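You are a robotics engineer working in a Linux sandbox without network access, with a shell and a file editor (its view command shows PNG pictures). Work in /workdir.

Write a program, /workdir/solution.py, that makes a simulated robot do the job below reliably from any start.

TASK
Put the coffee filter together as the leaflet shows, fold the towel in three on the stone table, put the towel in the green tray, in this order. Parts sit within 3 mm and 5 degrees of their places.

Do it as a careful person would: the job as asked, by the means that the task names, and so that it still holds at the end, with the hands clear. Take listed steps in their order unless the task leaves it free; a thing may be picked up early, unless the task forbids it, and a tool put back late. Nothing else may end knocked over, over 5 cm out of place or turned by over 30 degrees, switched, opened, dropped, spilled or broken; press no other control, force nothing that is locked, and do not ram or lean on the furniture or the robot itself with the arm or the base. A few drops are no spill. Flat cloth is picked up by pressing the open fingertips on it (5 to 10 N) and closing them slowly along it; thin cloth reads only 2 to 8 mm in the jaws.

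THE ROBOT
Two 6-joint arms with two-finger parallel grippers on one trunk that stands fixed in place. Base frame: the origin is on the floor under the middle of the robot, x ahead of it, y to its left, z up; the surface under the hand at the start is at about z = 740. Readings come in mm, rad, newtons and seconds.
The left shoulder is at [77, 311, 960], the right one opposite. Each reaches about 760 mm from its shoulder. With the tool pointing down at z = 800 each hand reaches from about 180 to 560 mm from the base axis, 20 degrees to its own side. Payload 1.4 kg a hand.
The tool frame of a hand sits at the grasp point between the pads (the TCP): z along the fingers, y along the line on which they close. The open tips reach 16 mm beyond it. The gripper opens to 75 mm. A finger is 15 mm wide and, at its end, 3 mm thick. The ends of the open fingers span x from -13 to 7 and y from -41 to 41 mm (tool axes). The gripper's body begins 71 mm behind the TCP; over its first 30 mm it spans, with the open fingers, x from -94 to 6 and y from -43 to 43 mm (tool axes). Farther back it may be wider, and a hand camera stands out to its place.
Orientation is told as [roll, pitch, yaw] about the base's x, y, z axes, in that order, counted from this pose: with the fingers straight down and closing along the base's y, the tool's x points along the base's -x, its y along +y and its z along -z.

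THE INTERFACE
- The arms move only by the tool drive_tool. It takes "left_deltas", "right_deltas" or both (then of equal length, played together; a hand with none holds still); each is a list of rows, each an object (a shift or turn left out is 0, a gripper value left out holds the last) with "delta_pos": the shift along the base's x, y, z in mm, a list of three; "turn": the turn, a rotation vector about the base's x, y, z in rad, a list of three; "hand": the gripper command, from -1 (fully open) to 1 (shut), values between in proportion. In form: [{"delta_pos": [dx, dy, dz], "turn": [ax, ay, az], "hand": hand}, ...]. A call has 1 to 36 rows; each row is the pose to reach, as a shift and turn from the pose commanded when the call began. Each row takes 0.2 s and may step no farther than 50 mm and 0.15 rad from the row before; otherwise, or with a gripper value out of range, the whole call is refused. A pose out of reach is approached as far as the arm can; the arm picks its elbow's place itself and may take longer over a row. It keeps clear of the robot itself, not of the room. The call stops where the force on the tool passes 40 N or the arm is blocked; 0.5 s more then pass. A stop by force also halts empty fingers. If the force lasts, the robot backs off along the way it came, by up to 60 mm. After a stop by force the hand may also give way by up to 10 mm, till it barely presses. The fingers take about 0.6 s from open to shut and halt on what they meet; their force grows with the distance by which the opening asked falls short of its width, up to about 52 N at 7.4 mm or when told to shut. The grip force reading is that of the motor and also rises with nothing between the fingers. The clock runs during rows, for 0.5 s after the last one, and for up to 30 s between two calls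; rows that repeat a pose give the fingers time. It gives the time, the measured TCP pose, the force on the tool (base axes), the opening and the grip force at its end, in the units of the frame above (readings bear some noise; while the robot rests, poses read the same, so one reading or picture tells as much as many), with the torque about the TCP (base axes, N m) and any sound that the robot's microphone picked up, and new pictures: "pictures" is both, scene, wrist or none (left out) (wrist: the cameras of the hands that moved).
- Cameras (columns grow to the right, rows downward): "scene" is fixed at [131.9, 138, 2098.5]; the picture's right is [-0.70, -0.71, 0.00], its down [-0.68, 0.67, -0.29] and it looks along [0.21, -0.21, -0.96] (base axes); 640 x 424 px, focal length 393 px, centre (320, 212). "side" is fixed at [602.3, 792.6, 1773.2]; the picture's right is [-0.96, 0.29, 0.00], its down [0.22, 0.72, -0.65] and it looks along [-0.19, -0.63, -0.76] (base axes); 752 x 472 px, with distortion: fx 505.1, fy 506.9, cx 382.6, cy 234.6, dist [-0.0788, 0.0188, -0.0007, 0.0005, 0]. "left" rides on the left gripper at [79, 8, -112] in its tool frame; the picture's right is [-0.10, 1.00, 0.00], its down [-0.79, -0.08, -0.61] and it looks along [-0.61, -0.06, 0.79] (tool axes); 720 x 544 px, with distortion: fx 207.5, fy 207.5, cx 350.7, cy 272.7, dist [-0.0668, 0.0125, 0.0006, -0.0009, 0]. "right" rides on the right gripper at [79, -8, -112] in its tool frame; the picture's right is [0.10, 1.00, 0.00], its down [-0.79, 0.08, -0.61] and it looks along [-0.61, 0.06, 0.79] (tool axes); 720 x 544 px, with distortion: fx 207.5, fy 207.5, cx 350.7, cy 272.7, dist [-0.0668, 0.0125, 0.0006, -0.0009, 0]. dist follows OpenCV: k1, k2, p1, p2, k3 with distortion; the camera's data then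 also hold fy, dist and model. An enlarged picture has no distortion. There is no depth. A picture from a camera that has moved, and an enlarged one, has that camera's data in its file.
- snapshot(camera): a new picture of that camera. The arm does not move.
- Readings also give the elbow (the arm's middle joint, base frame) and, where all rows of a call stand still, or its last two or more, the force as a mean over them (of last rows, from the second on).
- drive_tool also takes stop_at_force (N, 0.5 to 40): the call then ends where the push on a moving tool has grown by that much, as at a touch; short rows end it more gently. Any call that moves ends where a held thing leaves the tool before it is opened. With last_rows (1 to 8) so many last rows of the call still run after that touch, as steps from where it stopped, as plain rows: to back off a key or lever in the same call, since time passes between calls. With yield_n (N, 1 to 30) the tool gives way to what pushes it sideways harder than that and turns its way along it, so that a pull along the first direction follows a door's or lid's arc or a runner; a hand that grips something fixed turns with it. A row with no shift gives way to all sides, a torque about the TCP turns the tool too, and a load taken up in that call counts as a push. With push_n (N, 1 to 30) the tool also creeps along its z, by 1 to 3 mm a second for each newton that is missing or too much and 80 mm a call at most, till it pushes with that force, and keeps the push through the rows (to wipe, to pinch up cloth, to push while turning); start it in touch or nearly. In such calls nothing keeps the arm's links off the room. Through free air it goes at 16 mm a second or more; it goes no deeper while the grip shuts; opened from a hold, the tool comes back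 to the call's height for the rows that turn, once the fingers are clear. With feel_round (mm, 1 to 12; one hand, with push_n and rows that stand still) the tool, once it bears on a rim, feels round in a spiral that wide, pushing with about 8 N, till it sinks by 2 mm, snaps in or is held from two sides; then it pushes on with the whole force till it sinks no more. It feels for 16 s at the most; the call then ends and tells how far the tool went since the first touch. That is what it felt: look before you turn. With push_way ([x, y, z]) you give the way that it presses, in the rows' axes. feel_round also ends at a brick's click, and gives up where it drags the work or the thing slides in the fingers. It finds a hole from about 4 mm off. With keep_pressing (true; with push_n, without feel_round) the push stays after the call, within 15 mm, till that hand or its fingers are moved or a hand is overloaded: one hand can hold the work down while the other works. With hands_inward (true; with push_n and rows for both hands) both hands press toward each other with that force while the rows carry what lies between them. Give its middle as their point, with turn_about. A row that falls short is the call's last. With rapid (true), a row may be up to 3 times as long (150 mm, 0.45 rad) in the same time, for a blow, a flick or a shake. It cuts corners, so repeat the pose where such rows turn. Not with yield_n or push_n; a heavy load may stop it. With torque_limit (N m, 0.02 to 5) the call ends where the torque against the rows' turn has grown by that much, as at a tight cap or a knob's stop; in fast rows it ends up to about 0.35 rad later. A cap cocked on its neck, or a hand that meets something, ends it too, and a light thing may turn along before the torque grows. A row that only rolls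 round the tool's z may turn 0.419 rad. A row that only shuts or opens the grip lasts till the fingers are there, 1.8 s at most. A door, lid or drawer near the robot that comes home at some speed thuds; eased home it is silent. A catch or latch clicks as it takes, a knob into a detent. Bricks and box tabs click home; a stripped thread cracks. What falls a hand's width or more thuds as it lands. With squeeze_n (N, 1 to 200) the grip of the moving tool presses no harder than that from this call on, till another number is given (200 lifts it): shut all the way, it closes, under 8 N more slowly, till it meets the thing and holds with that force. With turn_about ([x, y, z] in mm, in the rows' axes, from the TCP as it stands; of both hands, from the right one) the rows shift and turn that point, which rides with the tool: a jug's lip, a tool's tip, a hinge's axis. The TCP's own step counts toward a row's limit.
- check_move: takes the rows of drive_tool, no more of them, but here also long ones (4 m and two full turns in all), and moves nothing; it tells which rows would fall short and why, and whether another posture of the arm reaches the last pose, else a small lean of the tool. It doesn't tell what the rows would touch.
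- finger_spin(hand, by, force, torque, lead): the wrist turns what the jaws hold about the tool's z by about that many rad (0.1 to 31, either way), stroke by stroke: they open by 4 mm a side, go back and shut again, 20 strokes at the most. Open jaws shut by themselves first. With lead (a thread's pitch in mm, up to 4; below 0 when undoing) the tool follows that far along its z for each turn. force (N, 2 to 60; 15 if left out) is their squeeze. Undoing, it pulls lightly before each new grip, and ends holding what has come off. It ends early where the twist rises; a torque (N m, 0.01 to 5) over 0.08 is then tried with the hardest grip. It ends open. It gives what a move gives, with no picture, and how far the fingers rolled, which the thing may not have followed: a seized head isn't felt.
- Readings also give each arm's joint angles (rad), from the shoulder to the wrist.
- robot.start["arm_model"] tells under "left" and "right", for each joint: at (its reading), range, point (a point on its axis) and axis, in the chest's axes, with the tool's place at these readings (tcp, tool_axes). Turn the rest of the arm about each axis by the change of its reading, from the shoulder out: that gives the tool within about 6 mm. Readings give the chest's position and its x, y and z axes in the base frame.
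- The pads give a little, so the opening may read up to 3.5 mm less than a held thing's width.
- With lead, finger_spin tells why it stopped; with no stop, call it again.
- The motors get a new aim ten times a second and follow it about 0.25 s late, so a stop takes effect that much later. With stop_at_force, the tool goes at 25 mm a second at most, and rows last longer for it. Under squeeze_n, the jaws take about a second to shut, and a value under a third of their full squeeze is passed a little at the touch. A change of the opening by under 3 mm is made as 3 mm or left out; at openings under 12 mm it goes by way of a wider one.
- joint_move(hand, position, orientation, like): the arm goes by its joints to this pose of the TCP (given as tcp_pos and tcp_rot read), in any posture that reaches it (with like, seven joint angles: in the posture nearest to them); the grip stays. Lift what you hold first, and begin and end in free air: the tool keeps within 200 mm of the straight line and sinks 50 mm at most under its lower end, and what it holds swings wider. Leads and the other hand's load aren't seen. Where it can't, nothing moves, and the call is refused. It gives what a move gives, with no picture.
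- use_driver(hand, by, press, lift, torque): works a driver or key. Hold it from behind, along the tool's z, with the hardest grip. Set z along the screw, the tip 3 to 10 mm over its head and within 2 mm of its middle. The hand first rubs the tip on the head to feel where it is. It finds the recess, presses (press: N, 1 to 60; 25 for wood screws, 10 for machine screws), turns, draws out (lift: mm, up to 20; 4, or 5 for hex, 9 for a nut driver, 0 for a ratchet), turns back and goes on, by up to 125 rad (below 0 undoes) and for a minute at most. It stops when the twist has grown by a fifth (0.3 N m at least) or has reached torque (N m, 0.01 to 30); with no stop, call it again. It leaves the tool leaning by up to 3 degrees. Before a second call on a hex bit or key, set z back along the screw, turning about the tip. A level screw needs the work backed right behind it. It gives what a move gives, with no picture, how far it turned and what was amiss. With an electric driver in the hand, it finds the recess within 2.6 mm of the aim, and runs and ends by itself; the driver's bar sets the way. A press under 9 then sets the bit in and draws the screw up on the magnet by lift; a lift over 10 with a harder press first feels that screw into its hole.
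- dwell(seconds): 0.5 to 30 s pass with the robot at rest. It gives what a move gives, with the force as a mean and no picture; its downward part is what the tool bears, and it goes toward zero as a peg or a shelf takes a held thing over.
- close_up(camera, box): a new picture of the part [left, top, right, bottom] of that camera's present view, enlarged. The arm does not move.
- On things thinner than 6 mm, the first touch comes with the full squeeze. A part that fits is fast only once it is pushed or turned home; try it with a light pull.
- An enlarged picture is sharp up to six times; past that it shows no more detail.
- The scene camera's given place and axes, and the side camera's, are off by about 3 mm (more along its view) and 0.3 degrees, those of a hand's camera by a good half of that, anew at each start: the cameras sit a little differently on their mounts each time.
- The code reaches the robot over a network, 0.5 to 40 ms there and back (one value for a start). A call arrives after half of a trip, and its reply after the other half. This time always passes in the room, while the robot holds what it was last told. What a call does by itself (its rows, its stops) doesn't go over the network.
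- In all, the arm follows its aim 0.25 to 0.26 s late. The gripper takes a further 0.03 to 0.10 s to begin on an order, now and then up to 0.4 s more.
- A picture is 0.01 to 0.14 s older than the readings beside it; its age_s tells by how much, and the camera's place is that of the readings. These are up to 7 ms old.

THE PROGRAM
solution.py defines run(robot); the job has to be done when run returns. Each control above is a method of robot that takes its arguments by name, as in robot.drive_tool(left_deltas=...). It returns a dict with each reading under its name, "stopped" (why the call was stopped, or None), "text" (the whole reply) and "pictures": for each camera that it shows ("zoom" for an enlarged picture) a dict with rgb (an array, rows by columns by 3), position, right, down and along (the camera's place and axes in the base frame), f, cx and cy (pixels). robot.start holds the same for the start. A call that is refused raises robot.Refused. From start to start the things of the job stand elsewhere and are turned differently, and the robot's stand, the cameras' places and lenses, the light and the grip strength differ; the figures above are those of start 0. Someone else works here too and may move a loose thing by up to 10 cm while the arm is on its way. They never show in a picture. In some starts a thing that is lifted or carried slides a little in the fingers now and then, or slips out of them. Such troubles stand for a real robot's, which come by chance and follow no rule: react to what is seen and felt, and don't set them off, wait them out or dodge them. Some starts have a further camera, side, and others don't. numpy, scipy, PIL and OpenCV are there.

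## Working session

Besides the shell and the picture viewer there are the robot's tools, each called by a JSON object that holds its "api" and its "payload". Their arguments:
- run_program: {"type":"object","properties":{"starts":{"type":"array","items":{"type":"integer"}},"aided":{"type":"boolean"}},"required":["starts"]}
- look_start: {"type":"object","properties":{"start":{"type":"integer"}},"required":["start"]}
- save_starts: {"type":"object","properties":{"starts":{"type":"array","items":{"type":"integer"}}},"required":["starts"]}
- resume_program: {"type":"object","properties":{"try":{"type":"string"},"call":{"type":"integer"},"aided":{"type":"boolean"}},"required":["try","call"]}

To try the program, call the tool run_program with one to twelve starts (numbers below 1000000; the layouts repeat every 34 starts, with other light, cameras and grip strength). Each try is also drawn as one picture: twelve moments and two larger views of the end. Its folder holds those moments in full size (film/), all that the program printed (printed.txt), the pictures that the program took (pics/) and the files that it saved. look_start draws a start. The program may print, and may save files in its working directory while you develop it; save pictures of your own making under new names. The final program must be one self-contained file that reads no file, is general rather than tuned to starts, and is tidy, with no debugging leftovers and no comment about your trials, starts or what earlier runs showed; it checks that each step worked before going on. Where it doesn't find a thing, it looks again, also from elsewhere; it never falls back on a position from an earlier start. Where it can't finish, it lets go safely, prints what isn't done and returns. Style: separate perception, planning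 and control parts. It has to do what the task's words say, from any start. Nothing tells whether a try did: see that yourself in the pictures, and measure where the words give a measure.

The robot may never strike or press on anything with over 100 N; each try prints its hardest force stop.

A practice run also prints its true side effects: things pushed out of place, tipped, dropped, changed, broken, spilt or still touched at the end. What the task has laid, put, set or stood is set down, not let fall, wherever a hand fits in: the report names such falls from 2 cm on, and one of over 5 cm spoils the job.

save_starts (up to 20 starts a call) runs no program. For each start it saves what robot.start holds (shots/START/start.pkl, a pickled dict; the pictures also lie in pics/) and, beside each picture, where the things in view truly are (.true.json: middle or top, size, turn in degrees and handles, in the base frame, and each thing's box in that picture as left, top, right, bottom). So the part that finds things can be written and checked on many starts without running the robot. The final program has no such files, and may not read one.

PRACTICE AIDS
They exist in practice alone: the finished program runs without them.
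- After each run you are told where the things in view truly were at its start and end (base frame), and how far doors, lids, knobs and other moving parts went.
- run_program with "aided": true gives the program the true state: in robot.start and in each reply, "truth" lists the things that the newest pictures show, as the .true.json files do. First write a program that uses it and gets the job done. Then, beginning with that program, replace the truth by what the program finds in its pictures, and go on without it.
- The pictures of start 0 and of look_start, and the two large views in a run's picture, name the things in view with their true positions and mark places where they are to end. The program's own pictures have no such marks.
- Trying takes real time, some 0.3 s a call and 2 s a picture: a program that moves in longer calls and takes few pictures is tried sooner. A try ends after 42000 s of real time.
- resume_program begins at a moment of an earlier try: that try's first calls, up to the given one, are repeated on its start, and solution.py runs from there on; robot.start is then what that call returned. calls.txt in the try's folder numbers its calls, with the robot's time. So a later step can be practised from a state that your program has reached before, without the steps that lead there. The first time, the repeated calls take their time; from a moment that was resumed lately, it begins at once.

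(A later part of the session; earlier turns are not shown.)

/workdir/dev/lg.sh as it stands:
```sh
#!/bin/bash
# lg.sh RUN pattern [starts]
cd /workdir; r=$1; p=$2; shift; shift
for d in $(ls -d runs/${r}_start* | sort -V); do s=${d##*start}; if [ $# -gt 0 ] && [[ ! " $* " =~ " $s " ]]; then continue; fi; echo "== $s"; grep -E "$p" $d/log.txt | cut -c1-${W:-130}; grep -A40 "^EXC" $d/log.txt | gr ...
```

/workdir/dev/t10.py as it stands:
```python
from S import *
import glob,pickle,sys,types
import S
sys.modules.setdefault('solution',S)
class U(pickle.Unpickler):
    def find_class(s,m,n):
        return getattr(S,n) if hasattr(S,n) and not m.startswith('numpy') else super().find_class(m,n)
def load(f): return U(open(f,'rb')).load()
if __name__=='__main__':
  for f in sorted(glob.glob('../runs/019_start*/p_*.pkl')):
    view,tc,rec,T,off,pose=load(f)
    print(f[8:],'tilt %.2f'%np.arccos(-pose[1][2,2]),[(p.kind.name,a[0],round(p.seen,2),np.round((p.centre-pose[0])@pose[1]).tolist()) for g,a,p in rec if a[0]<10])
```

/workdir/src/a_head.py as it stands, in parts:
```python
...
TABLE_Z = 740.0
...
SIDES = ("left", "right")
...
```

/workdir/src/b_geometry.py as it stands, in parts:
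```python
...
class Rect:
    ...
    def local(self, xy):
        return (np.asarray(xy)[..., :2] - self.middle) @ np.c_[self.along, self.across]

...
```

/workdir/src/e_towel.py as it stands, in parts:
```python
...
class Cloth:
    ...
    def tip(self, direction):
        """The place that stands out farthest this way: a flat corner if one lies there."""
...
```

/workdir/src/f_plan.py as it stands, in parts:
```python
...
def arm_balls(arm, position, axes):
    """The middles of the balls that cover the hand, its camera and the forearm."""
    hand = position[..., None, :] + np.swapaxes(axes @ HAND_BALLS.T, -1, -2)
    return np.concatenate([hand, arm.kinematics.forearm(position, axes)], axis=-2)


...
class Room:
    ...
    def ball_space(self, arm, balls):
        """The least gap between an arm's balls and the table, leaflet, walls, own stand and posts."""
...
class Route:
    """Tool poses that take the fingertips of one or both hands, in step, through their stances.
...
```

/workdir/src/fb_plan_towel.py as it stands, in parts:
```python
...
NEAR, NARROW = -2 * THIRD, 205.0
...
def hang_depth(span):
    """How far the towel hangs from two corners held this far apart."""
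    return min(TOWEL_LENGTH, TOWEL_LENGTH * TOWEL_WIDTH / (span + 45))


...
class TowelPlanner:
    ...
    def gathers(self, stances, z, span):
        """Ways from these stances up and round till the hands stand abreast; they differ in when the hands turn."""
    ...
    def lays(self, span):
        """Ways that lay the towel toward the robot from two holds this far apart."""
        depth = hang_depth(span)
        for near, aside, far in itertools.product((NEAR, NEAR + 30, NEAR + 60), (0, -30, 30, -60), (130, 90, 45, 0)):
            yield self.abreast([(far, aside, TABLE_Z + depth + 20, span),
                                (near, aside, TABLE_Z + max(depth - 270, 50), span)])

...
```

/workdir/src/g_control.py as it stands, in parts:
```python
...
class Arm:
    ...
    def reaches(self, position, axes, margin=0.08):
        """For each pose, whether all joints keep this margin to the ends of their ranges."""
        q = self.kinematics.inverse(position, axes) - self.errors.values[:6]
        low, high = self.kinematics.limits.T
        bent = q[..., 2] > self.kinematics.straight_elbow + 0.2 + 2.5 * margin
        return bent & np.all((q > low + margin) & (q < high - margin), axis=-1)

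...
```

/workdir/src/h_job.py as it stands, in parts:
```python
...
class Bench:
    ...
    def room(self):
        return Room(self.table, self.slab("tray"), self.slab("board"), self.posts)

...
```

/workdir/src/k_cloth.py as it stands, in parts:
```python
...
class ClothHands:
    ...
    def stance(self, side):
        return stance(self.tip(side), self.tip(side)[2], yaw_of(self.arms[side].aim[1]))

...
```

```bash
cd /workdir; W=100 dev/lg.sh 028 '^(LAY|TROUBLE)' | sed 's/corners/c/; s/span /s/; s/open /o/; s/^LAY //; s/run>.*>SystemError/ END/'
```

```text
== 0
#91 fling -129 s433 o0.55 far [ -63 -153] edge 183 hem [252] c 3
#99 slow None s445 o0.55 far [ -66 -142] edge 179 hem [249] c 2
#137 fling -130 s432 o0.47 far [-115 -121] edge 113 hem [] c 0
#146 fast 130 s444 o0.52 far [ -63 -104] edge 137 hem [256] c 2
#169 slow None s231 o0.66 far [ 12 -61] edge 284 hem [282] c 2
#180 shake None s233 o0.67 far [  9 -57] edge 284 hem [284] c 2
#189 fling -130 s228 o0.62 far [-15 -80] edge 285 hem [284] c 2
#199 fast 129 s232 o0.6 far [-22 -75] edge 285 hem [284] c 2
 END: time>
== 1
TROUBLE #80 the towel's lower end cannot be taken run>from_one_hand
TROUBLE #94 the hands have no room to lay the towel run>from_both_hands>stretch>go>first_fit
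#139 slow None s374 o0.31 far [-209 -249] edge 338 hem [] c 1
#148 fast 130 s380 o0.32 far [-196 -252] edge 64 hem [] c 1
#176 fling -130 s365 o0.32 far [-210 -233] edge 289 hem [] c 0
#183 slow None s360 o0.33 far [-133 -212] edge 276 hem [] c 1
#206 fast 130 s372 o0.3 far [-220 -256] edge 52 hem [] c 1
#214 slow None s373 o0.27 far [-222 -259] edge 52 hem [] c 1
 END: time>
== 2
#77 fling -130 s398 o0.62 far [ -39 -248] edge 320 hem [] c 1
#84 slow None s390 o0.64 far [ -27 -219] edge 216 hem [] c 1
#105 shake None s279 o0.72 far [17  3] edge 287 hem [280] c 2
#114 fast 129 s284 o0.7 far [ 5 -7] edge 286 hem [280] c 2
#122 fling -130 s277 o0.68 far [ -6 -16] edge 287 hem [281] c 2
#130 slow None s284 o0.74 far [24 14] edge 287 hem [281] c 2
#169 slow None s433 o0.39 far [-102 -144] edge 106 hem [] c 2
#178 fling -130 s447 o0.38 far [-127 -129] edge 112 hem [] c 3
#220 slow None s430 o0.4 far [-101 -204] edge 131 hem [] c 1
#229 fling -130 s437 o0.39 far [-127 -235] edge 270 hem [] c 1
 END: time>
== 4
#90 slow None s433 o0.56 far [ -38 -126] edge 191 hem [] c 1
TROUBLE #90 the hands have no room to lay the towel run>from_both_hands>stretch>go>first_fit
#124 fling -130 s441 o0.54 far [ -29 -109] edge 188 hem [] c 2
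#131 slow None s435 o0.55 far [-12 -66] edge 165 hem [] c 4
#148 fast 90 s211 o0.59 far [-25 -81] edge 285 hem [280] c 2
#158 fling -130 s214 o0.61 far [ -19 -101] edge 286 hem [278] c 2
#168 slow None s216 o0.65 far [  3 -72] edge 287 hem [279] c 2
#178 shake None s213 o0.62 far [ -3 -73] edge 278 hem [277] c 2
 END: time>
== 5
TROUBLE #131 the hands have no room to lay the towel run>from_both_hands>technique>fast>first_fit
 END: time>
== 6
#90 slow None s374 o0.37 far [-106 -151] edge 46 hem [] c 1
#98 fast 129 s366 o0.34 far [-129 -178] edge 50 hem [] c 1
fling slip
#140 fling -130 s322 o0.35 far [ -78 -153] edge 92 hem [] c 1
#148 fast 129 s315 o0.34 far [ -74 -170] edge 123 hem [] c 1
#167 fling -129 s249 o0.33 far [ -85 -176] edge 159 hem [] c 1
#176 slow None s251 o0.42 far [ -58 -155] edge 181 hem [199] c 2
#184 fast 89 s246 o0.38 far [ -99 -186] edge 179 hem [] c 1
#194 shake None s239 o0.41 far [ -72 -168] edge 180 hem [199] c 2
 END: time>
== 7
#78 slow None s333 o0.28 far [-166 -260] edge 141 hem [] c 1
#86 fling -130 s327 o0.27 far [-194 -264] edge 110 hem [] c 1
TROUBLE #116 the hands have no room to lay the towel run>from_both_hands>technique>fast>first_fit
TROUBLE #145 the hands have no room to lay the towel run>from_both_hands>technique>go>first_fit
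TROUBLE #175 the hands have no room to lay the towel run>from_both_hands>technique>go>first_fit
 END: time>
== 8
#79 fast 90 s396 o0.37 far [ -38 -191] edge 215 hem [] c 1
#88 fling -130 s406 o0.36 far [ -57 -200] edge 217 hem [] c 1
#109 slow None s210 o0.49 far [-25 -47] edge 155 hem [220] c 1
#120 shake None s214 o0.51 far [  2 -39] edge 166 hem [219] c 1
#129 fling -130 s209 o0.53 far [-10 -64] edge 153 hem [231] c 2
fast slip
TROUBLE #159 the hands have no room to lay the towel run>from_both_hands>technique>fast>first_fit
#194 slow None s399 o0.58 far [  22 -110] edge 385 hem [] c 3
#202 fast 89 s391 o0.54 far [   4 -113] edge 384 hem [] c 3
 END: time>
== 9
TROUBLE #64 the towel's lower end cannot be taken run>from_one_hand
#102 fling -129 s432 o0.29 far [-201 -240] edge 302 hem [] c 2
#110 slow None s437 o0.3 far [-168 -208] edge 146 hem [] c 2
#148 fast 130 s393 o0.29 far [-168 -234] edge 102 hem [] c 1
#157 fling -129 s397 o0.33 far [-189 -250] edge 151 hem [] c 1
#178 slow None s331 o0.3 far [-151 -190] edge 119 hem [] c 1
#187 fast 129 s336 o0.27 far [-179 -192] edge 72 hem [] c 1
#215 fling -130 s347 o0.31 far [-170 -189] edge 193 hem [] c 2
#224 fast 129 s353 o0.32 far [-152 -164] edge 181 hem [] c 2
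 END: time>
== 10
#80 fling -130 s383 o0.25 far [-180 -246] edge 233 hem [] c 1
#89 fast 130 s390 o0.27 far [-166 -240] edge 224 hem [] c 1
#108 shake None s231 o0.59 far [-33 -68] edge 247 hem [] c 2
#118 fast 90 s234 o0.59 far [-35 -76] edge 253 hem [267] c 1
#128 fling -130 s234 o0.62 far [-15 -57] edge 253 hem [280] c 1
#137 slow None s228 o0.61 far [-39 -56] edge 244 hem [279] c 1
#173 fast 130 s403 o0.32 far [-135 -172] edge 116 hem [] c 2
#182 fling -130 s411 o0.27 far [-173 -260] edge 136 hem [] c 2
#217 fast 130 s403 o0.3 far [-137 -143] edge 116 hem [] c 2
#226 fling -130 s410 o0.2 far [-260 -267] edge 291 hem [] c 0
 END: time>
== 11
TROUBLE #66 the towel's lower end cannot be taken run>from_one_hand
#113 fast 90 s434 o0.38 far [-132 -181] edge 115 hem [] c 1
#120 slow None s426 o0.41 far [-108 -157] edge 120 hem [] c 1
#143 fast 90 s227 o0.61 far [-16 -30] edge 285 hem [] c 2
#153 slow None s227 o0.62 far [-42 -45] edge 263 hem [] c 2
#163 fling -129 s227 o0.62 far [-19 -68] edge 270 hem [] c 2
#174 shake None s227 o0.62 far [-47 -50] edge 264 hem [] c 2
#199 slow None s437 o0.39 far [-104 -242] edge 142 hem [223] c 2
#207 fast 90 s429 o0.35 far [-136 -243] edge 272 hem [] c 1
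#227 shake None s277 o0.75 far [-19 -30] edge 285 hem [] c 0
#236 fling -130 s279 o0.72 far [-41 -58] edge 284 hem [] c 0
#245 fast 129 s278 o0.71 far [-38 -62] edge 285 hem [] c 0
#253 slow None s279 o0.76 far [-15 -29] edge 285 hem [] c 0
 END: time>
== 12
#74 fast 89 s407 o0.46 far [ -51 -246] edge 254 hem [] c 1
#83 fling -129 s417 o0.37 far [ -92 -243] edge 212 hem [] c 1
#124 fast 89 s432 o0.54 far [ -35 -137] edge 135 hem [259] c 2
#133 fling -130 s445 o0.55 far [ -35 -236] edge 237 hem [] c 2
#153 shake None s246 o0.6 far [ 10 -32] edge 264 hem [] c 1
#162 fast 130 s242 o0.61 far [-14 -17] edge 284 hem [283] c 2
#172 slow None s243 o0.67 far [13 -2] edge 283 hem [283] c 2
#182 fling -129 s244 o0.61 far [-20 -25] edge 282 hem [282] c 2
 END: done>
```

```bash
cd /workdir; for s in 2 11; do W=140 dev/lg.sh 028 '^(PINCH|HANG|SPREAD|TROUBLE|LOOK.*(surv|one))' $s | sed 's/ tilt.* err/ /; s/\[\[.*\]\]//' | awk '!(/SPREAD/ && p ~ /SPREAD/){print} {p=$0}'; done; cd dev; cat > pick.py <<'E'
import sys,cv2,numpy as np,glob
run,cols,W=sys.argv[1],int(sys.argv[2]),int(sys.argv[3]); ims=[]
for a in sys.argv[4:]:
    s,ns=a.split(':')
    for f in (sorted(glob.glob(f'/workdir/runs/{run}_start{s}/top_*.png')) if ns=='*' else [f'/workdir/runs/{run}_start{s}/top_%03d.png'%int(n) for n in ns.split(',')]): ims.append(cv2.resize(cv2.imread(f),(W,W),interpolation=cv2.INTER_AREA))
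ims+=[ims[0]*0]*(-len(ims)%cols); cv2.imwrite('/workdir/dev/m.png',np.vstack([np.hstack(ims[i:i+cols]) for i in range(0,len(ims),cols)]))
E
ls ../runs/028_start{2,10,11,1,9}/top_*.png | sed 's/.*start//; s/.top_/:/; s/.png//' | tr '\n' ' '
```

```text
== 2
LOOK #52 surv0  [122, 105, 55, 187] 0.22 806.0 hems [(201, 185, 9, 28)] 
PINCH #55 right tip b40 w48 r0.11 op 1.9  [ 1.1  3.5 -2.8]
HANG #59 est 403 true 402 {'right': (1, 23, 1.9)}
LOOK #63 one_0  [88, 213, 157, 142] 0.27 898.0 hems [] 
PINCH #65 left tip b37 w48 r0.11 op 2.5  [ 1.5  1.  -0.7]
SPREAD #73 323 398 {'left': (3, 30, 2.5), 'right': (1, 36, 1.9)} [(386, 2.7), (403, 6.2)] hang 226 of 314
PINCH #92 left flat b50 w42 r0.11 op 1.2  [11.5  0.9 -1.3]
SPREAD #101 205 279 {'left': (0, 29, 1.6), 'right': (1, 51, 2.2)} [(265, 2.4), (284, 5.6)] hang 335 of 406
PINCH #136 right flat b46 w42 r0.11 op 0.0  [ 0.3 -6.  -4.4]
PINCH #141 right flat b46 w42 r0.11 op 0.0  [ 1.  -9.4 -2.9]
HANG #148 est 424 true 463 {'left': (0, 37, 1.2)}
LOOK #153 one_0  [214, 201, 165, 210] 0.34 917.0 hems [] 
PINCH #157 right flat b47 w42 r0.11 op 6.5  [ 4.  -3.4 -1.4]
SPREAD #166 344 433 {'left': (0, 33, 1.2), 'right': (2, 17, 1.6)} [(415, -0.7), (438, 0.9)] hang 226 of 299
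PINCH #185 left flat b48 w42 r0.11 op 1.9  [ 3.1  0.7 -0.8]
SPREAD #194 205 302 {'left': (3, 34, 1.9)} [(266, 2.3), (307, 0.2)] hang 383 of 402
HANG #199 est 406 true 436 {'left': (3, 32, 1.9)}
LOOK #204 one_0  [210, 215, 265, 179] 0.4 918.0 hems [] 
PINCH #208 right tip b41 w48 r0.11 op 2.5  [-2.4  1.8 -0.9]
SPREAD #217 326 430 {'left': (3, 32, 1.9), 'right': (1, 26, 2.5)} [(418, 2.2), (435, 2.6)] hang 201 of 311
PINCH #236 left flat b52 w42 r0.11 op 0.0  [ 2.1  1.3 -1.5]
PINCH #240 left flat b52 w42 r0.11 op 1.6  [ 1.3 -1.3  0.1]
run>run>run>dev_g>    if J.rig.robot.t>DEV.get('limit',1e9)+60: raise SystemError('time')>SystemError: time>
== 11
LOOK #52 surv0  [133, 98, 20, 208] 0.21 805.0 hems [] 
PINCH #55 left tip b34 w62 r0.00 op 2.7  [  2.1 -11.3  -3.8]
HANG #59 est 454 true 438 {'left': (3, 25, 2.7)}
LOOK #64 one_0  [252, 63, 66, 199] 0.25 959.0 hems [] 
TROUBLE #66 the towel's lower end cannot be taken run>from_one_hand
LOOK #75 surv0  [149, 60, 76, 88] 0.3 797.0 hems [] 
PINCH #78 left flat b63 w42 r0.11 op 7.7  [ 2.4 -2.9 -0.7]
LOOK #83 surv0  [153, 66, 73, 89] 0.3 797.0 hems [] 
PINCH #86 left flat b53 w42 r0.11 op 2.0  [-0.6 -0.1  0.3]
HANG #90 est 435 true 463 {'left': (0, 26, 2.0)}
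LOOK #95 one_0  [220, 226, 122, 138] 0.26 936.0 hems [] 
PINCH #100 right tip b40 w48 r0.11 op 3.0  [-0.1 -2.2  0.9]
SPREAD #109 355 434 {'left': (0, 21, 2.0), 'right': (2, 34, 3.5)} [(417, 2.6), (439, 6.3)] hang 168 of 290
PINCH #127 left flat b51 w42 r0.11 op 0.0  [ 5.  -1.  -0.5]
PINCH #132 left flat b51 w42 r0.11 op 2.1  [ 5.5  0.7 -0.8]
SPREAD #139 205 227 {'left': (3, 10, 2.1), 'right': (2, 31, 3.2)} [(226, 1.6), (232, 4.3)] hang 346 of 408
PINCH #181 right flat b44 w42 r0.11 op 2.0  [ 0.8 -0.   0.2]
SPREAD #196 205 437 {'left': (3, 11, 2.1), 'right': (1, 16, 2.0)} [(420, 1.9), (442, 1.7)] hang 206 of 404
PINCH #214 left flat b50 w42 r0.11 op 2.1  [ 2.9  3.  -1.5]
SPREAD #223 205 277 {'left': (0, 10, 1.7), 'right': (1, 17, 2.0)} [(272, 2.8), (282, 3.5)] hang 366 of 406
run>run>run>dev_g>    if J.rig.robot.t>DEV.get('limit',1e9)+60: raise SystemError('time')>SystemError: time>
1:052 1:066 1:080 1:088 1:100 1:112 1:124 1:139 1:148 1:149 1:161 1:176 1:183 1:184 1:206 1:214 1:215 10:052 10:064 10:080 10:089 10:090 10:108 10:118 10:128 10:137 10:138 10:146 10:157 10:173 10:182 10:183 10:201 10:217 10:226 10:227 11:052 11:064 11:075 11:083 11:095 11:113 11:120 11:121 11:143 11:153 11:163 11:174 11:175 11:199 11:207 11:208 11:227 11:236 11:245 11:253 11:254 2:052 2:063 2:077 2:084 2:085 2:105 2:114 2:122 2:130 2:131 2:153 2:169 2:178 2:179 2:204 2:220 2:229 2:230 9:052 9:064 9:072 9:083 9:102 9:110 9:111 9:133 9:148 9:157 9:158 9:178 9:187 9:188 9:199 9:215 9:224 9:225 
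```

```bash
cd /workdir/dev; python3 pick.py 028 6 300 2:131 11:064,075,175,254 10:138 1:066,080,088,124,149,184 9:064,111,158,188 10:146,183; W=130 ./lg.sh 028 '^(PINCH|HANG|TROUBLE)' 1 9 | sed 's/ tilt.* err/ /; s/\[\[.*\]\]//'
```

```text
== 1
PINCH #55 left tip b37 w48 r0.08 op 2.5  [ 3.  -8.8  1.9]
HANG #59 est 336 true 305 {'left': (3, 67, 2.3)}
PINCH #71 right tip b31 w62 r0.00 op 4.4  [-3.5  0.9 -1.5]
HANG #75 est 372 true 360 {'right': (1, 15, 4.2)}
TROUBLE #80 the towel's lower end cannot be taken run>from_one_hand
PINCH #94 left flat b55 w42 r0.08 op 4.9  [-6.3 -3.6  1.9]
PINCH #94 right end b55 w48 r0.08 op 6.9  [ 3.1 -4.   0.5]
TROUBLE #94 the hands have no room to lay the towel run>from_both_hands>stretch>go>first_fit
PINCH #102 left flat b48 w42 r0.08 op 45.2  [-0.3  2.8 44.1]
PINCH #106 left flat b48 w42 r0.08 op 45.2  [-2.  -6.8 43.2]
PINCH #115 left tip b38 w48 r0.08 op 2.6  [ 7.1 -3.3  5.4]
HANG #119 est 376 true 376 {'left': (3, 67, 2.5)}
PINCH #127 right tip b52 w48 r0.08 op 2.5  [ 0.2 -3.2 -3.7]
HANG #156 est 403 true 360 {'right': (0, 19, 2.3)}
PINCH #164 left tip b41 w48 r0.08 op 2.0  [ 1.8 -5.9  3.1]
PINCH #189 left end b58 w48 r0.08 op 2.9  [-1.  -0.1  1.3]
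run>run>run>dev_g>    if J.rig.robot.t>DEV.get('limit',1e9)+60: raise SystemError('time')>SystemError: time>
== 9
PINCH #55 left tip b24 w62 r0.00 op 2.8  [ 2.8 -1.6 -1.6]
HANG #59 est 375 true 398 {'left': (1, 32, 2.8)}
TROUBLE #64 the towel's lower end cannot be taken run>from_one_hand
PINCH #74 left flat b51 w42 r0.05 op 2.5  [ 0.6 -2.1 -0.2]
HANG #78 est 411 true 448 {'left': (3, 21, 2.5)}
PINCH #88 right tip b45 w48 r0.05 op 3.2  [-2.3  4.3 -3.2]
PINCH #117 left flat b48 w42 r0.05 op 0.0  [1.7 8.8 0.2]
PINCH #122 left flat b48 w42 r0.05 op 0.0  [-0.2  4.8  1.1]
HANG #129 est 397 true 400 {'right': (1, 12, 3.7)}
PINCH #136 left tip b29 w62 r0.00 op 3.7  [  1.1 -10.2  -4.2]
PINCH #164 right end b47 w48 r0.05 op 2.3  [-1.8 -7.6  0.2]
HANG #195 est 372 true 349 {'right': (1, 52, 2.3)}
PINCH #203 left tip b38 w48 r0.05 op 3.0  [-0.3 -6.2 -0.6]
PINCH #230 right flat b50 w42 r0.05 op 0.0  [-0.5  9.7 -2.4]
PINCH #235 right flat b50 w42 r0.05 op 0.0  [ 3.3  7.4 -2.5]
run>run>run>dev_g>    if J.rig.robot.t>DEV.get('limit',1e9)+60: raise SystemError('time')>SystemError: time>
```

View /workdir/dev/m.png

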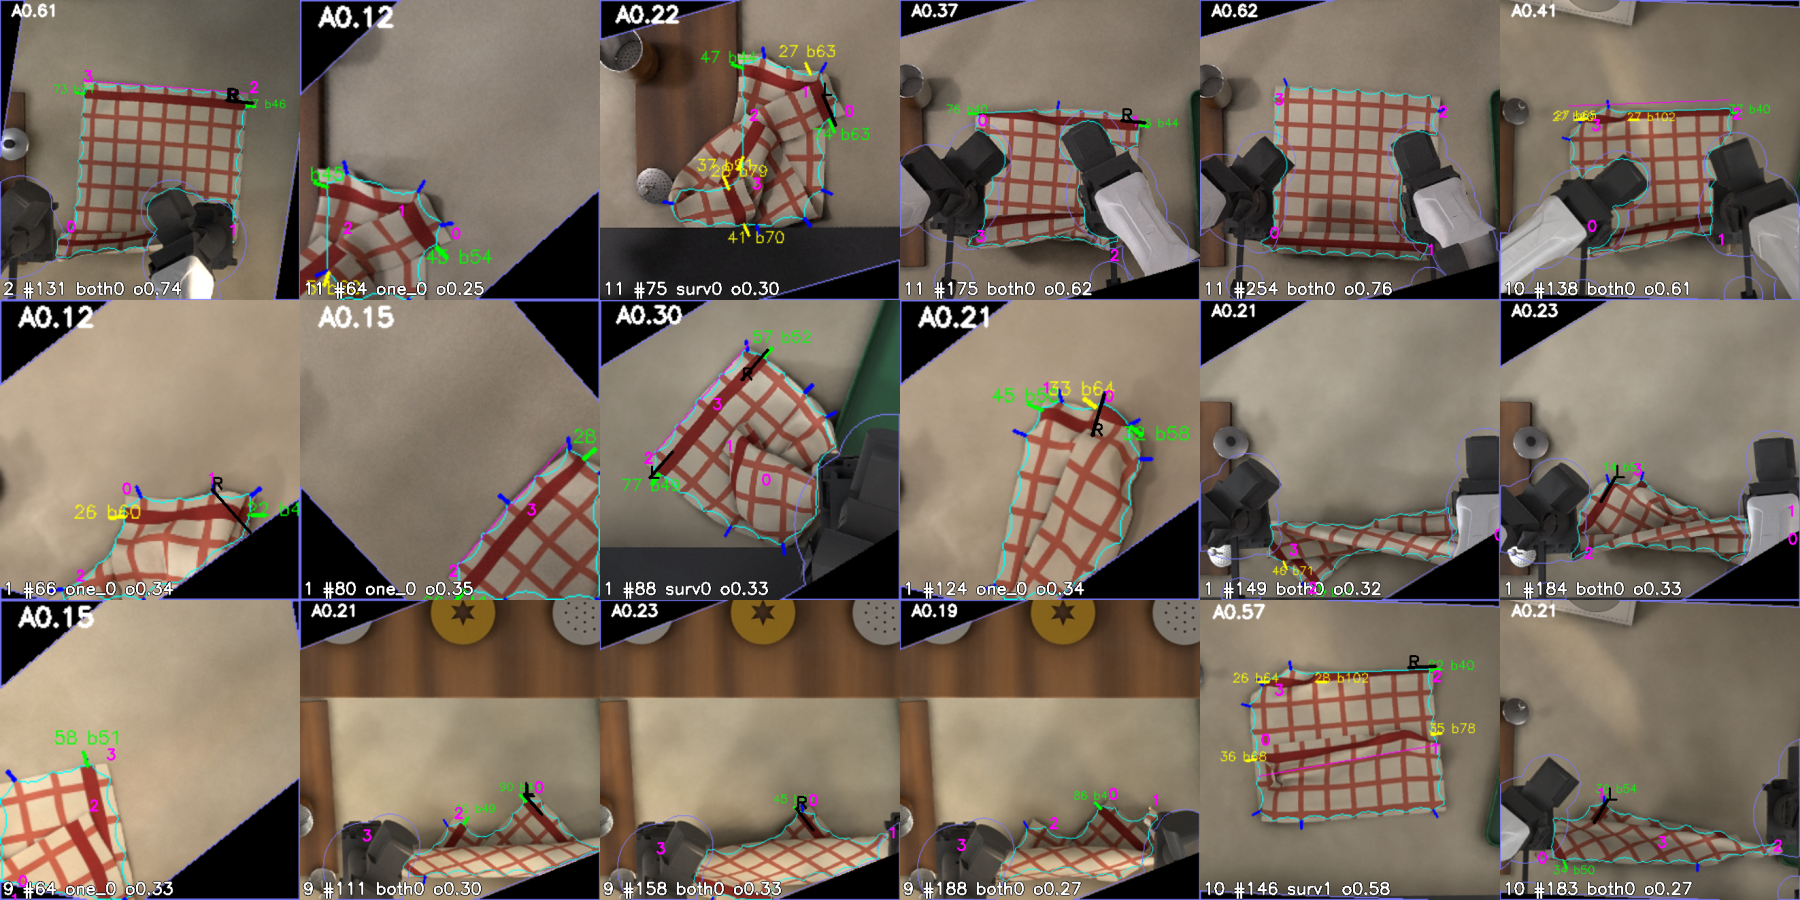

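```bash
cd /workdir; cat runs/028_start*/log.txt | grep ^PINCH | awk '{k=$4" "$7; n[k]++; if($9<0.6) m[k]++; else if($9>28) b[k]++} END{for(k in n) print k, n[k], "miss",m[k]+0,"blocked",b[k]+0}' | sort; grep -H "^PINCH.* op 0.0" runs/028_start*/log.txt | sed 's/runs.028_start//; s/.log.txt:PINCH//'; grep -h "^SPREAD" runs/028_start{0,4,12,6,8,10}/log.txt | awk '$4<300' | awk '{k=$6$10; if(k!=p)print; p=k}' | cut -c1-120; cd dev; cat > t22.py <<'E'
from t10 import *
def why(P,w,step=40.):
    r=Route(P.room,P.arms,w,step); out=['lack %d gap %d'%(r.lack,r.arm_gap)]
    for h,(p,R) in r.poses.items():
        a=P.arms[h]; b=arm_balls(a,p,R); sp=P.room.ball_space(a,b); ok=a.reaches(p,R); i=int(np.nanargmin(sp)) if np.isfinite(sp).any() else 0
        out.append('%s unreach %s space %.0f@%d/%d %s t%.1f'%(h[0],np.flatnonzero(~ok)[[0,-1]] if (~ok).any() else '-',sp[i],i,len(p),p[i].round(),r.tilts[h][i]))
    return ' | '.join(out)
if __name__=='__main__':
  for f in sorted(glob.glob('../runs/028_start*/trouble_*.pkl')):
    J=load(f); P=J.planner; H=J.hands; n=f[-7:-4]; tr=[l for l in open(os.path.dirname(f)+'/log.txt') if l.startswith('TROUBLE #%d '%int(n))][0].split()[-1]
    print(f[12:],tr[-28:],int(J.span),{h:np.r_[P.lane.local(H.tip(h)),H.tip(h)[2]-740,H.stance(h)[3]].round(1).tolist() for h in SIDES},'lane',P.lane.middle.round())
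    if 'stretch' in tr: print('   ',why(P,next(P.gathers({h:H.stance(h) for h in SIDES},TABLE_Z+hang_depth(J.span)+25,max(J.span-20,NARROW)))))
    elif 'technique' in tr: print('   ',why(P,list(P.lays(J.span))[-13]))
E
python3 t22.py
```

```text
end r0.05 4 miss 0 blocked 0
end r0.08 3 miss 0 blocked 0
flat r0.05 15 miss 9 blocked 0
flat r0.08 10 miss 0 blocked 2
flat r0.11 25 miss 13 blocked 0
tip r0.00 11 miss 0 blocked 0
tip r0.05 7 miss 0 blocked 0
tip r0.08 12 miss 0 blocked 0
tip r0.11 9 miss 0 blocked 0
0 #106 left flat b49 w42 r0.05 op 0.0 tilt 0.60 err [11.9  0.6  7.2]
0 #112 left flat b49 w42 r0.05 op 0.0 tilt 0.66 err [25.2  0.5  6.8]
0 #153 left flat b48 w42 r0.05 op 0.0 tilt 0.64 err [17.6 -2.1  6. ]
11 #127 left flat b51 w42 r0.11 op 0.0 tilt 0.35 err [ 5.  -1.  -0.5]
12 #90 left flat b50 w42 r0.05 op 0.0 tilt 0.13 err [ 0.7 -1.3 -1.3]
12 #95 left flat b50 w42 r0.05 op 0.0 tilt 0.13 err [ 1.1 -4.1 -0.9]
2 #136 right flat b46 w42 r0.11 op 0.0 tilt 0.13 err [ 0.3 -6.  -4.4]
2 #141 right flat b46 w42 r0.11 op 0.0 tilt 0.12 err [ 1.  -9.4 -2.9]
2 #236 left flat b52 w42 r0.11 op 0.0 tilt 0.20 err [ 2.1  1.3 -1.5]
5 #67 left flat b49 w42 r0.11 op 0.0 tilt 0.15 err [-0.8  2.2 -1.2]
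5 #73 left flat b49 w42 r0.11 op 0.0 tilt 0.15 err [-1.6  4.1 -1. ]
5 #86 left flat b48 w42 r0.11 op 0.0 tilt 0.15 err [-0.4  2.  -1.1]
5 #91 left flat b48 w42 r0.11 op 0.0 tilt 0.15 err [-1.7  2.9 -1.7]
5 #105 left flat b48 w42 r0.11 op 0.0 tilt 0.15 err [-1.1  2.  -1.5]
5 #110 left flat b48 w42 r0.11 op 0.0 tilt 0.15 err [-2.9  4.  -1.5]
8 #94 left flat b52 w42 r0.11 op 0.0 tilt 0.56 err [ 9.4 -2.3  4.1]
8 #209 right flat b47 w42 r0.11 op 0.0 tilt 0.43 err [3.1 2.6 2. ]
8 #214 right flat b47 w42 r0.11 op 0.0 tilt 0.43 err [3.4 7.  0.3]
9 #117 left flat b48 w42 r0.05 op 0.0 tilt 0.35 err [1.7 8.8 0.2]
9 #122 left flat b48 w42 r0.05 op 0.0 tilt 0.36 err [-0.2  4.8  1.1]
9 #230 right flat b50 w42 r0.05 op 0.0 tilt 0.10 err [-0.5  9.7 -2.4]
9 #235 right flat b50 w42 r0.05 op 0.0 tilt 0.11 err [ 3.3  7.4 -2.5]
SPREAD #165 205 231 {'left': (0, 40, 2.6), 'right': (1, 21, 2.9)} [(226, 3.0), (236, 4.5)] hang 367 of 405
SPREAD #114 205 278 {'left': (3, 34, 3.1), 'right': (2, 9, 1.0)} [(269, 2.4), (283, 4.8)] hang 318 of 404
SPREAD #105 205 210 {'left': (0, 11, 1.8), 'right': (1, 15, 3.4)} [(207, 0.4), (215, 4.2)] hang 368 of 406
start1/trouble_080.pkl run>from_one_hand 205 {'left': [-109.4, 39.2, 194.4, -0.7], 'right': [-268.1, -180.5, 117.4, 0.4]} lane [503. -34.]
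start1/trouble_094.pkl h_hands>stretch>go>first_fit 205 {'left': [-247.8, -25.9, 1.9, 0.8], 'right': [-122.1, -137.3, 0.5, 0.9]} lane [503. -34.]
    lack 103 gap 9 | l unreach [7 9] space 31@0/15 [252. -70. 792.] t0.1 | r unreach - space 103@0/15 [ 382. -179.  791.] t0.1
start11/trouble_066.pkl run>from_one_hand 205 {'left': [-321.3, 206.9, 196.4, -0.8], 'right': [-116.2, 42.1, 190.8, 0.6]} lane [532. -78.]
start4/trouble_090.pkl h_hands>stretch>go>first_fit 433 {'left': [-224.9, 157.0, 51.2, -0.1], 'right': [-222.5, -277.0, 50.9, -0.1]} lane [567.   4.]
    lack 0 gap 283 | l unreach - space 14@0/9 [356. 174. 826.] t-0.5 | r unreach - space 88@0/9 [ 324. -259.  826.] t0.1
start5/trouble_131.pkl nds>technique>fast>first_fit 433 {'left': [-93.1, 220.8, 283.2, 0.1], 'right': [-93.5, -216.4, 283.1, 0.1]} lane [ 562. -104.]
    lack 40 gap 295 | l unreach - space -27@8/10 [376. 101. 832.] t0.3 | r unreach - space 118@9/10 [ 378. -333.  806.] t0.1
start7/trouble_116.pkl nds>technique>fast>first_fit 439 {'left': [-90.3, 222.5, 306.9, 0.0], 'right': [-90.0, -222.9, 307.8, 0.0]} lane [555. 112.]
    lack 41 gap 309 | l unreach - space -28@9/10 [341. 326. 798.] t0.8 | r unreach - space 109@9/10 [ 364. -113.  806.] t0.1
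start7/trouble_145.pkl hands>technique>go>first_fit 432 {'left': [-92.4, 220.0, 295.2, 0.0], 'right': [-90.3, -216.7, 298.3, 0.0]} lane [555. 112.]
    lack 44 gap 302 | l unreach - space -30@9/10 [341. 322. 798.] t0.8 | r unreach - space 109@9/10 [ 364. -110.  806.] t0.1
start7/trouble_175.pkl hands>technique>go>first_fit 424 {'left': [-90.7, 214.9, 318.6, 0.0], 'right': [-88.4, -214.2, 319.0, 0.0]} lane [555. 112.]
    lack 46 gap 294 | l unreach - space -32@9/10 [341. 318. 798.] t0.8 | r unreach - space 109@9/10 [ 363. -106.  806.] t0.1
start8/trouble_159.pkl nds>technique>fast>first_fit 408 {'left': [-83.9, 207.6, 308.1, 0.0], 'right': [-88.8, -206.1, 305.8, 0.0]} lane [579. -18.]
    lack 33 gap 278 | l unreach - space -20@10/11 [383. 179. 806.] t-0.5 | r unreach - space 118@10/11 [ 388. -230.  806.] t0.1
start9/trouble_064.pkl run>from_one_hand 205 {'left': [-349.5, 151.6, 118.0, -0.8], 'right': [-179.2, -67.5, 194.2, 0.6]} lane [580. -14.]
```

```bash
cd /workdir; wc -l src/*.py; ls dev; ls runs | tail -30
```

```text
    23 src/a_head.py
   278 src/b_geometry.py
   162 src/d_room.py
   105 src/dd_parts.py
   192 src/e_towel.py
   122 src/f_plan.py
   123 src/fa_plan_filter.py
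   232 src/fb_plan_towel.py
   279 src/g_control.py
    90 src/h_job.py
    81 src/k_cloth.py
   347 src/l_filter_job.py
   208 src/m_towel_job.py
  2242 total
S.py
cal0.py
cal1.py
cal10.pkl
cal2.py
cal23.pkl
cal27.pkl
cal3.py
calv.py
calw.py
calx.py
cl0.py
cl1.py
common.py
e1.py
e10.py
e11.py
e12.py
e13.py
e14.py
e15.py
e16.py
e17.py
e18.py
e19.py
e2.py
e3.py
e4.py
e5.py
e6.py
e7.py
e8.py
e9.py
ed.py
fl.py
harness.py
lg.sh
lib0.py
lib1.py
lib1b.py
m.png
mk.sh
mont.py
off.py
pick.py
t1.py
t10.py
t11.py
t12.py
t13.py
t14.py
t15.py
t16.py
t17.py
t18.py
t19.py
t2.py
t20.py
t21.py
t22.py
t23.py
t24.py
t3.py
t4.py
t5.py
t6.py
t7.py
t8.py
t9.py
tops.sh
tw.py
undefined.py
v1.py
v2.py
vis.py
z_wrap.py
025_start0
025_start1
025_start10
025_start12
025_start2
025_start3
025_start4
025_start7
026_start0
026_start1
026_start12
026_start17
026_start2
026_start26
026_start3
026_start7
027_start17
027_start3
028_start0
028_start1
028_start10
028_start11
028_start12
028_start2
028_start4
028_start5
028_start6
028_start7
028_start8
028_start9
```

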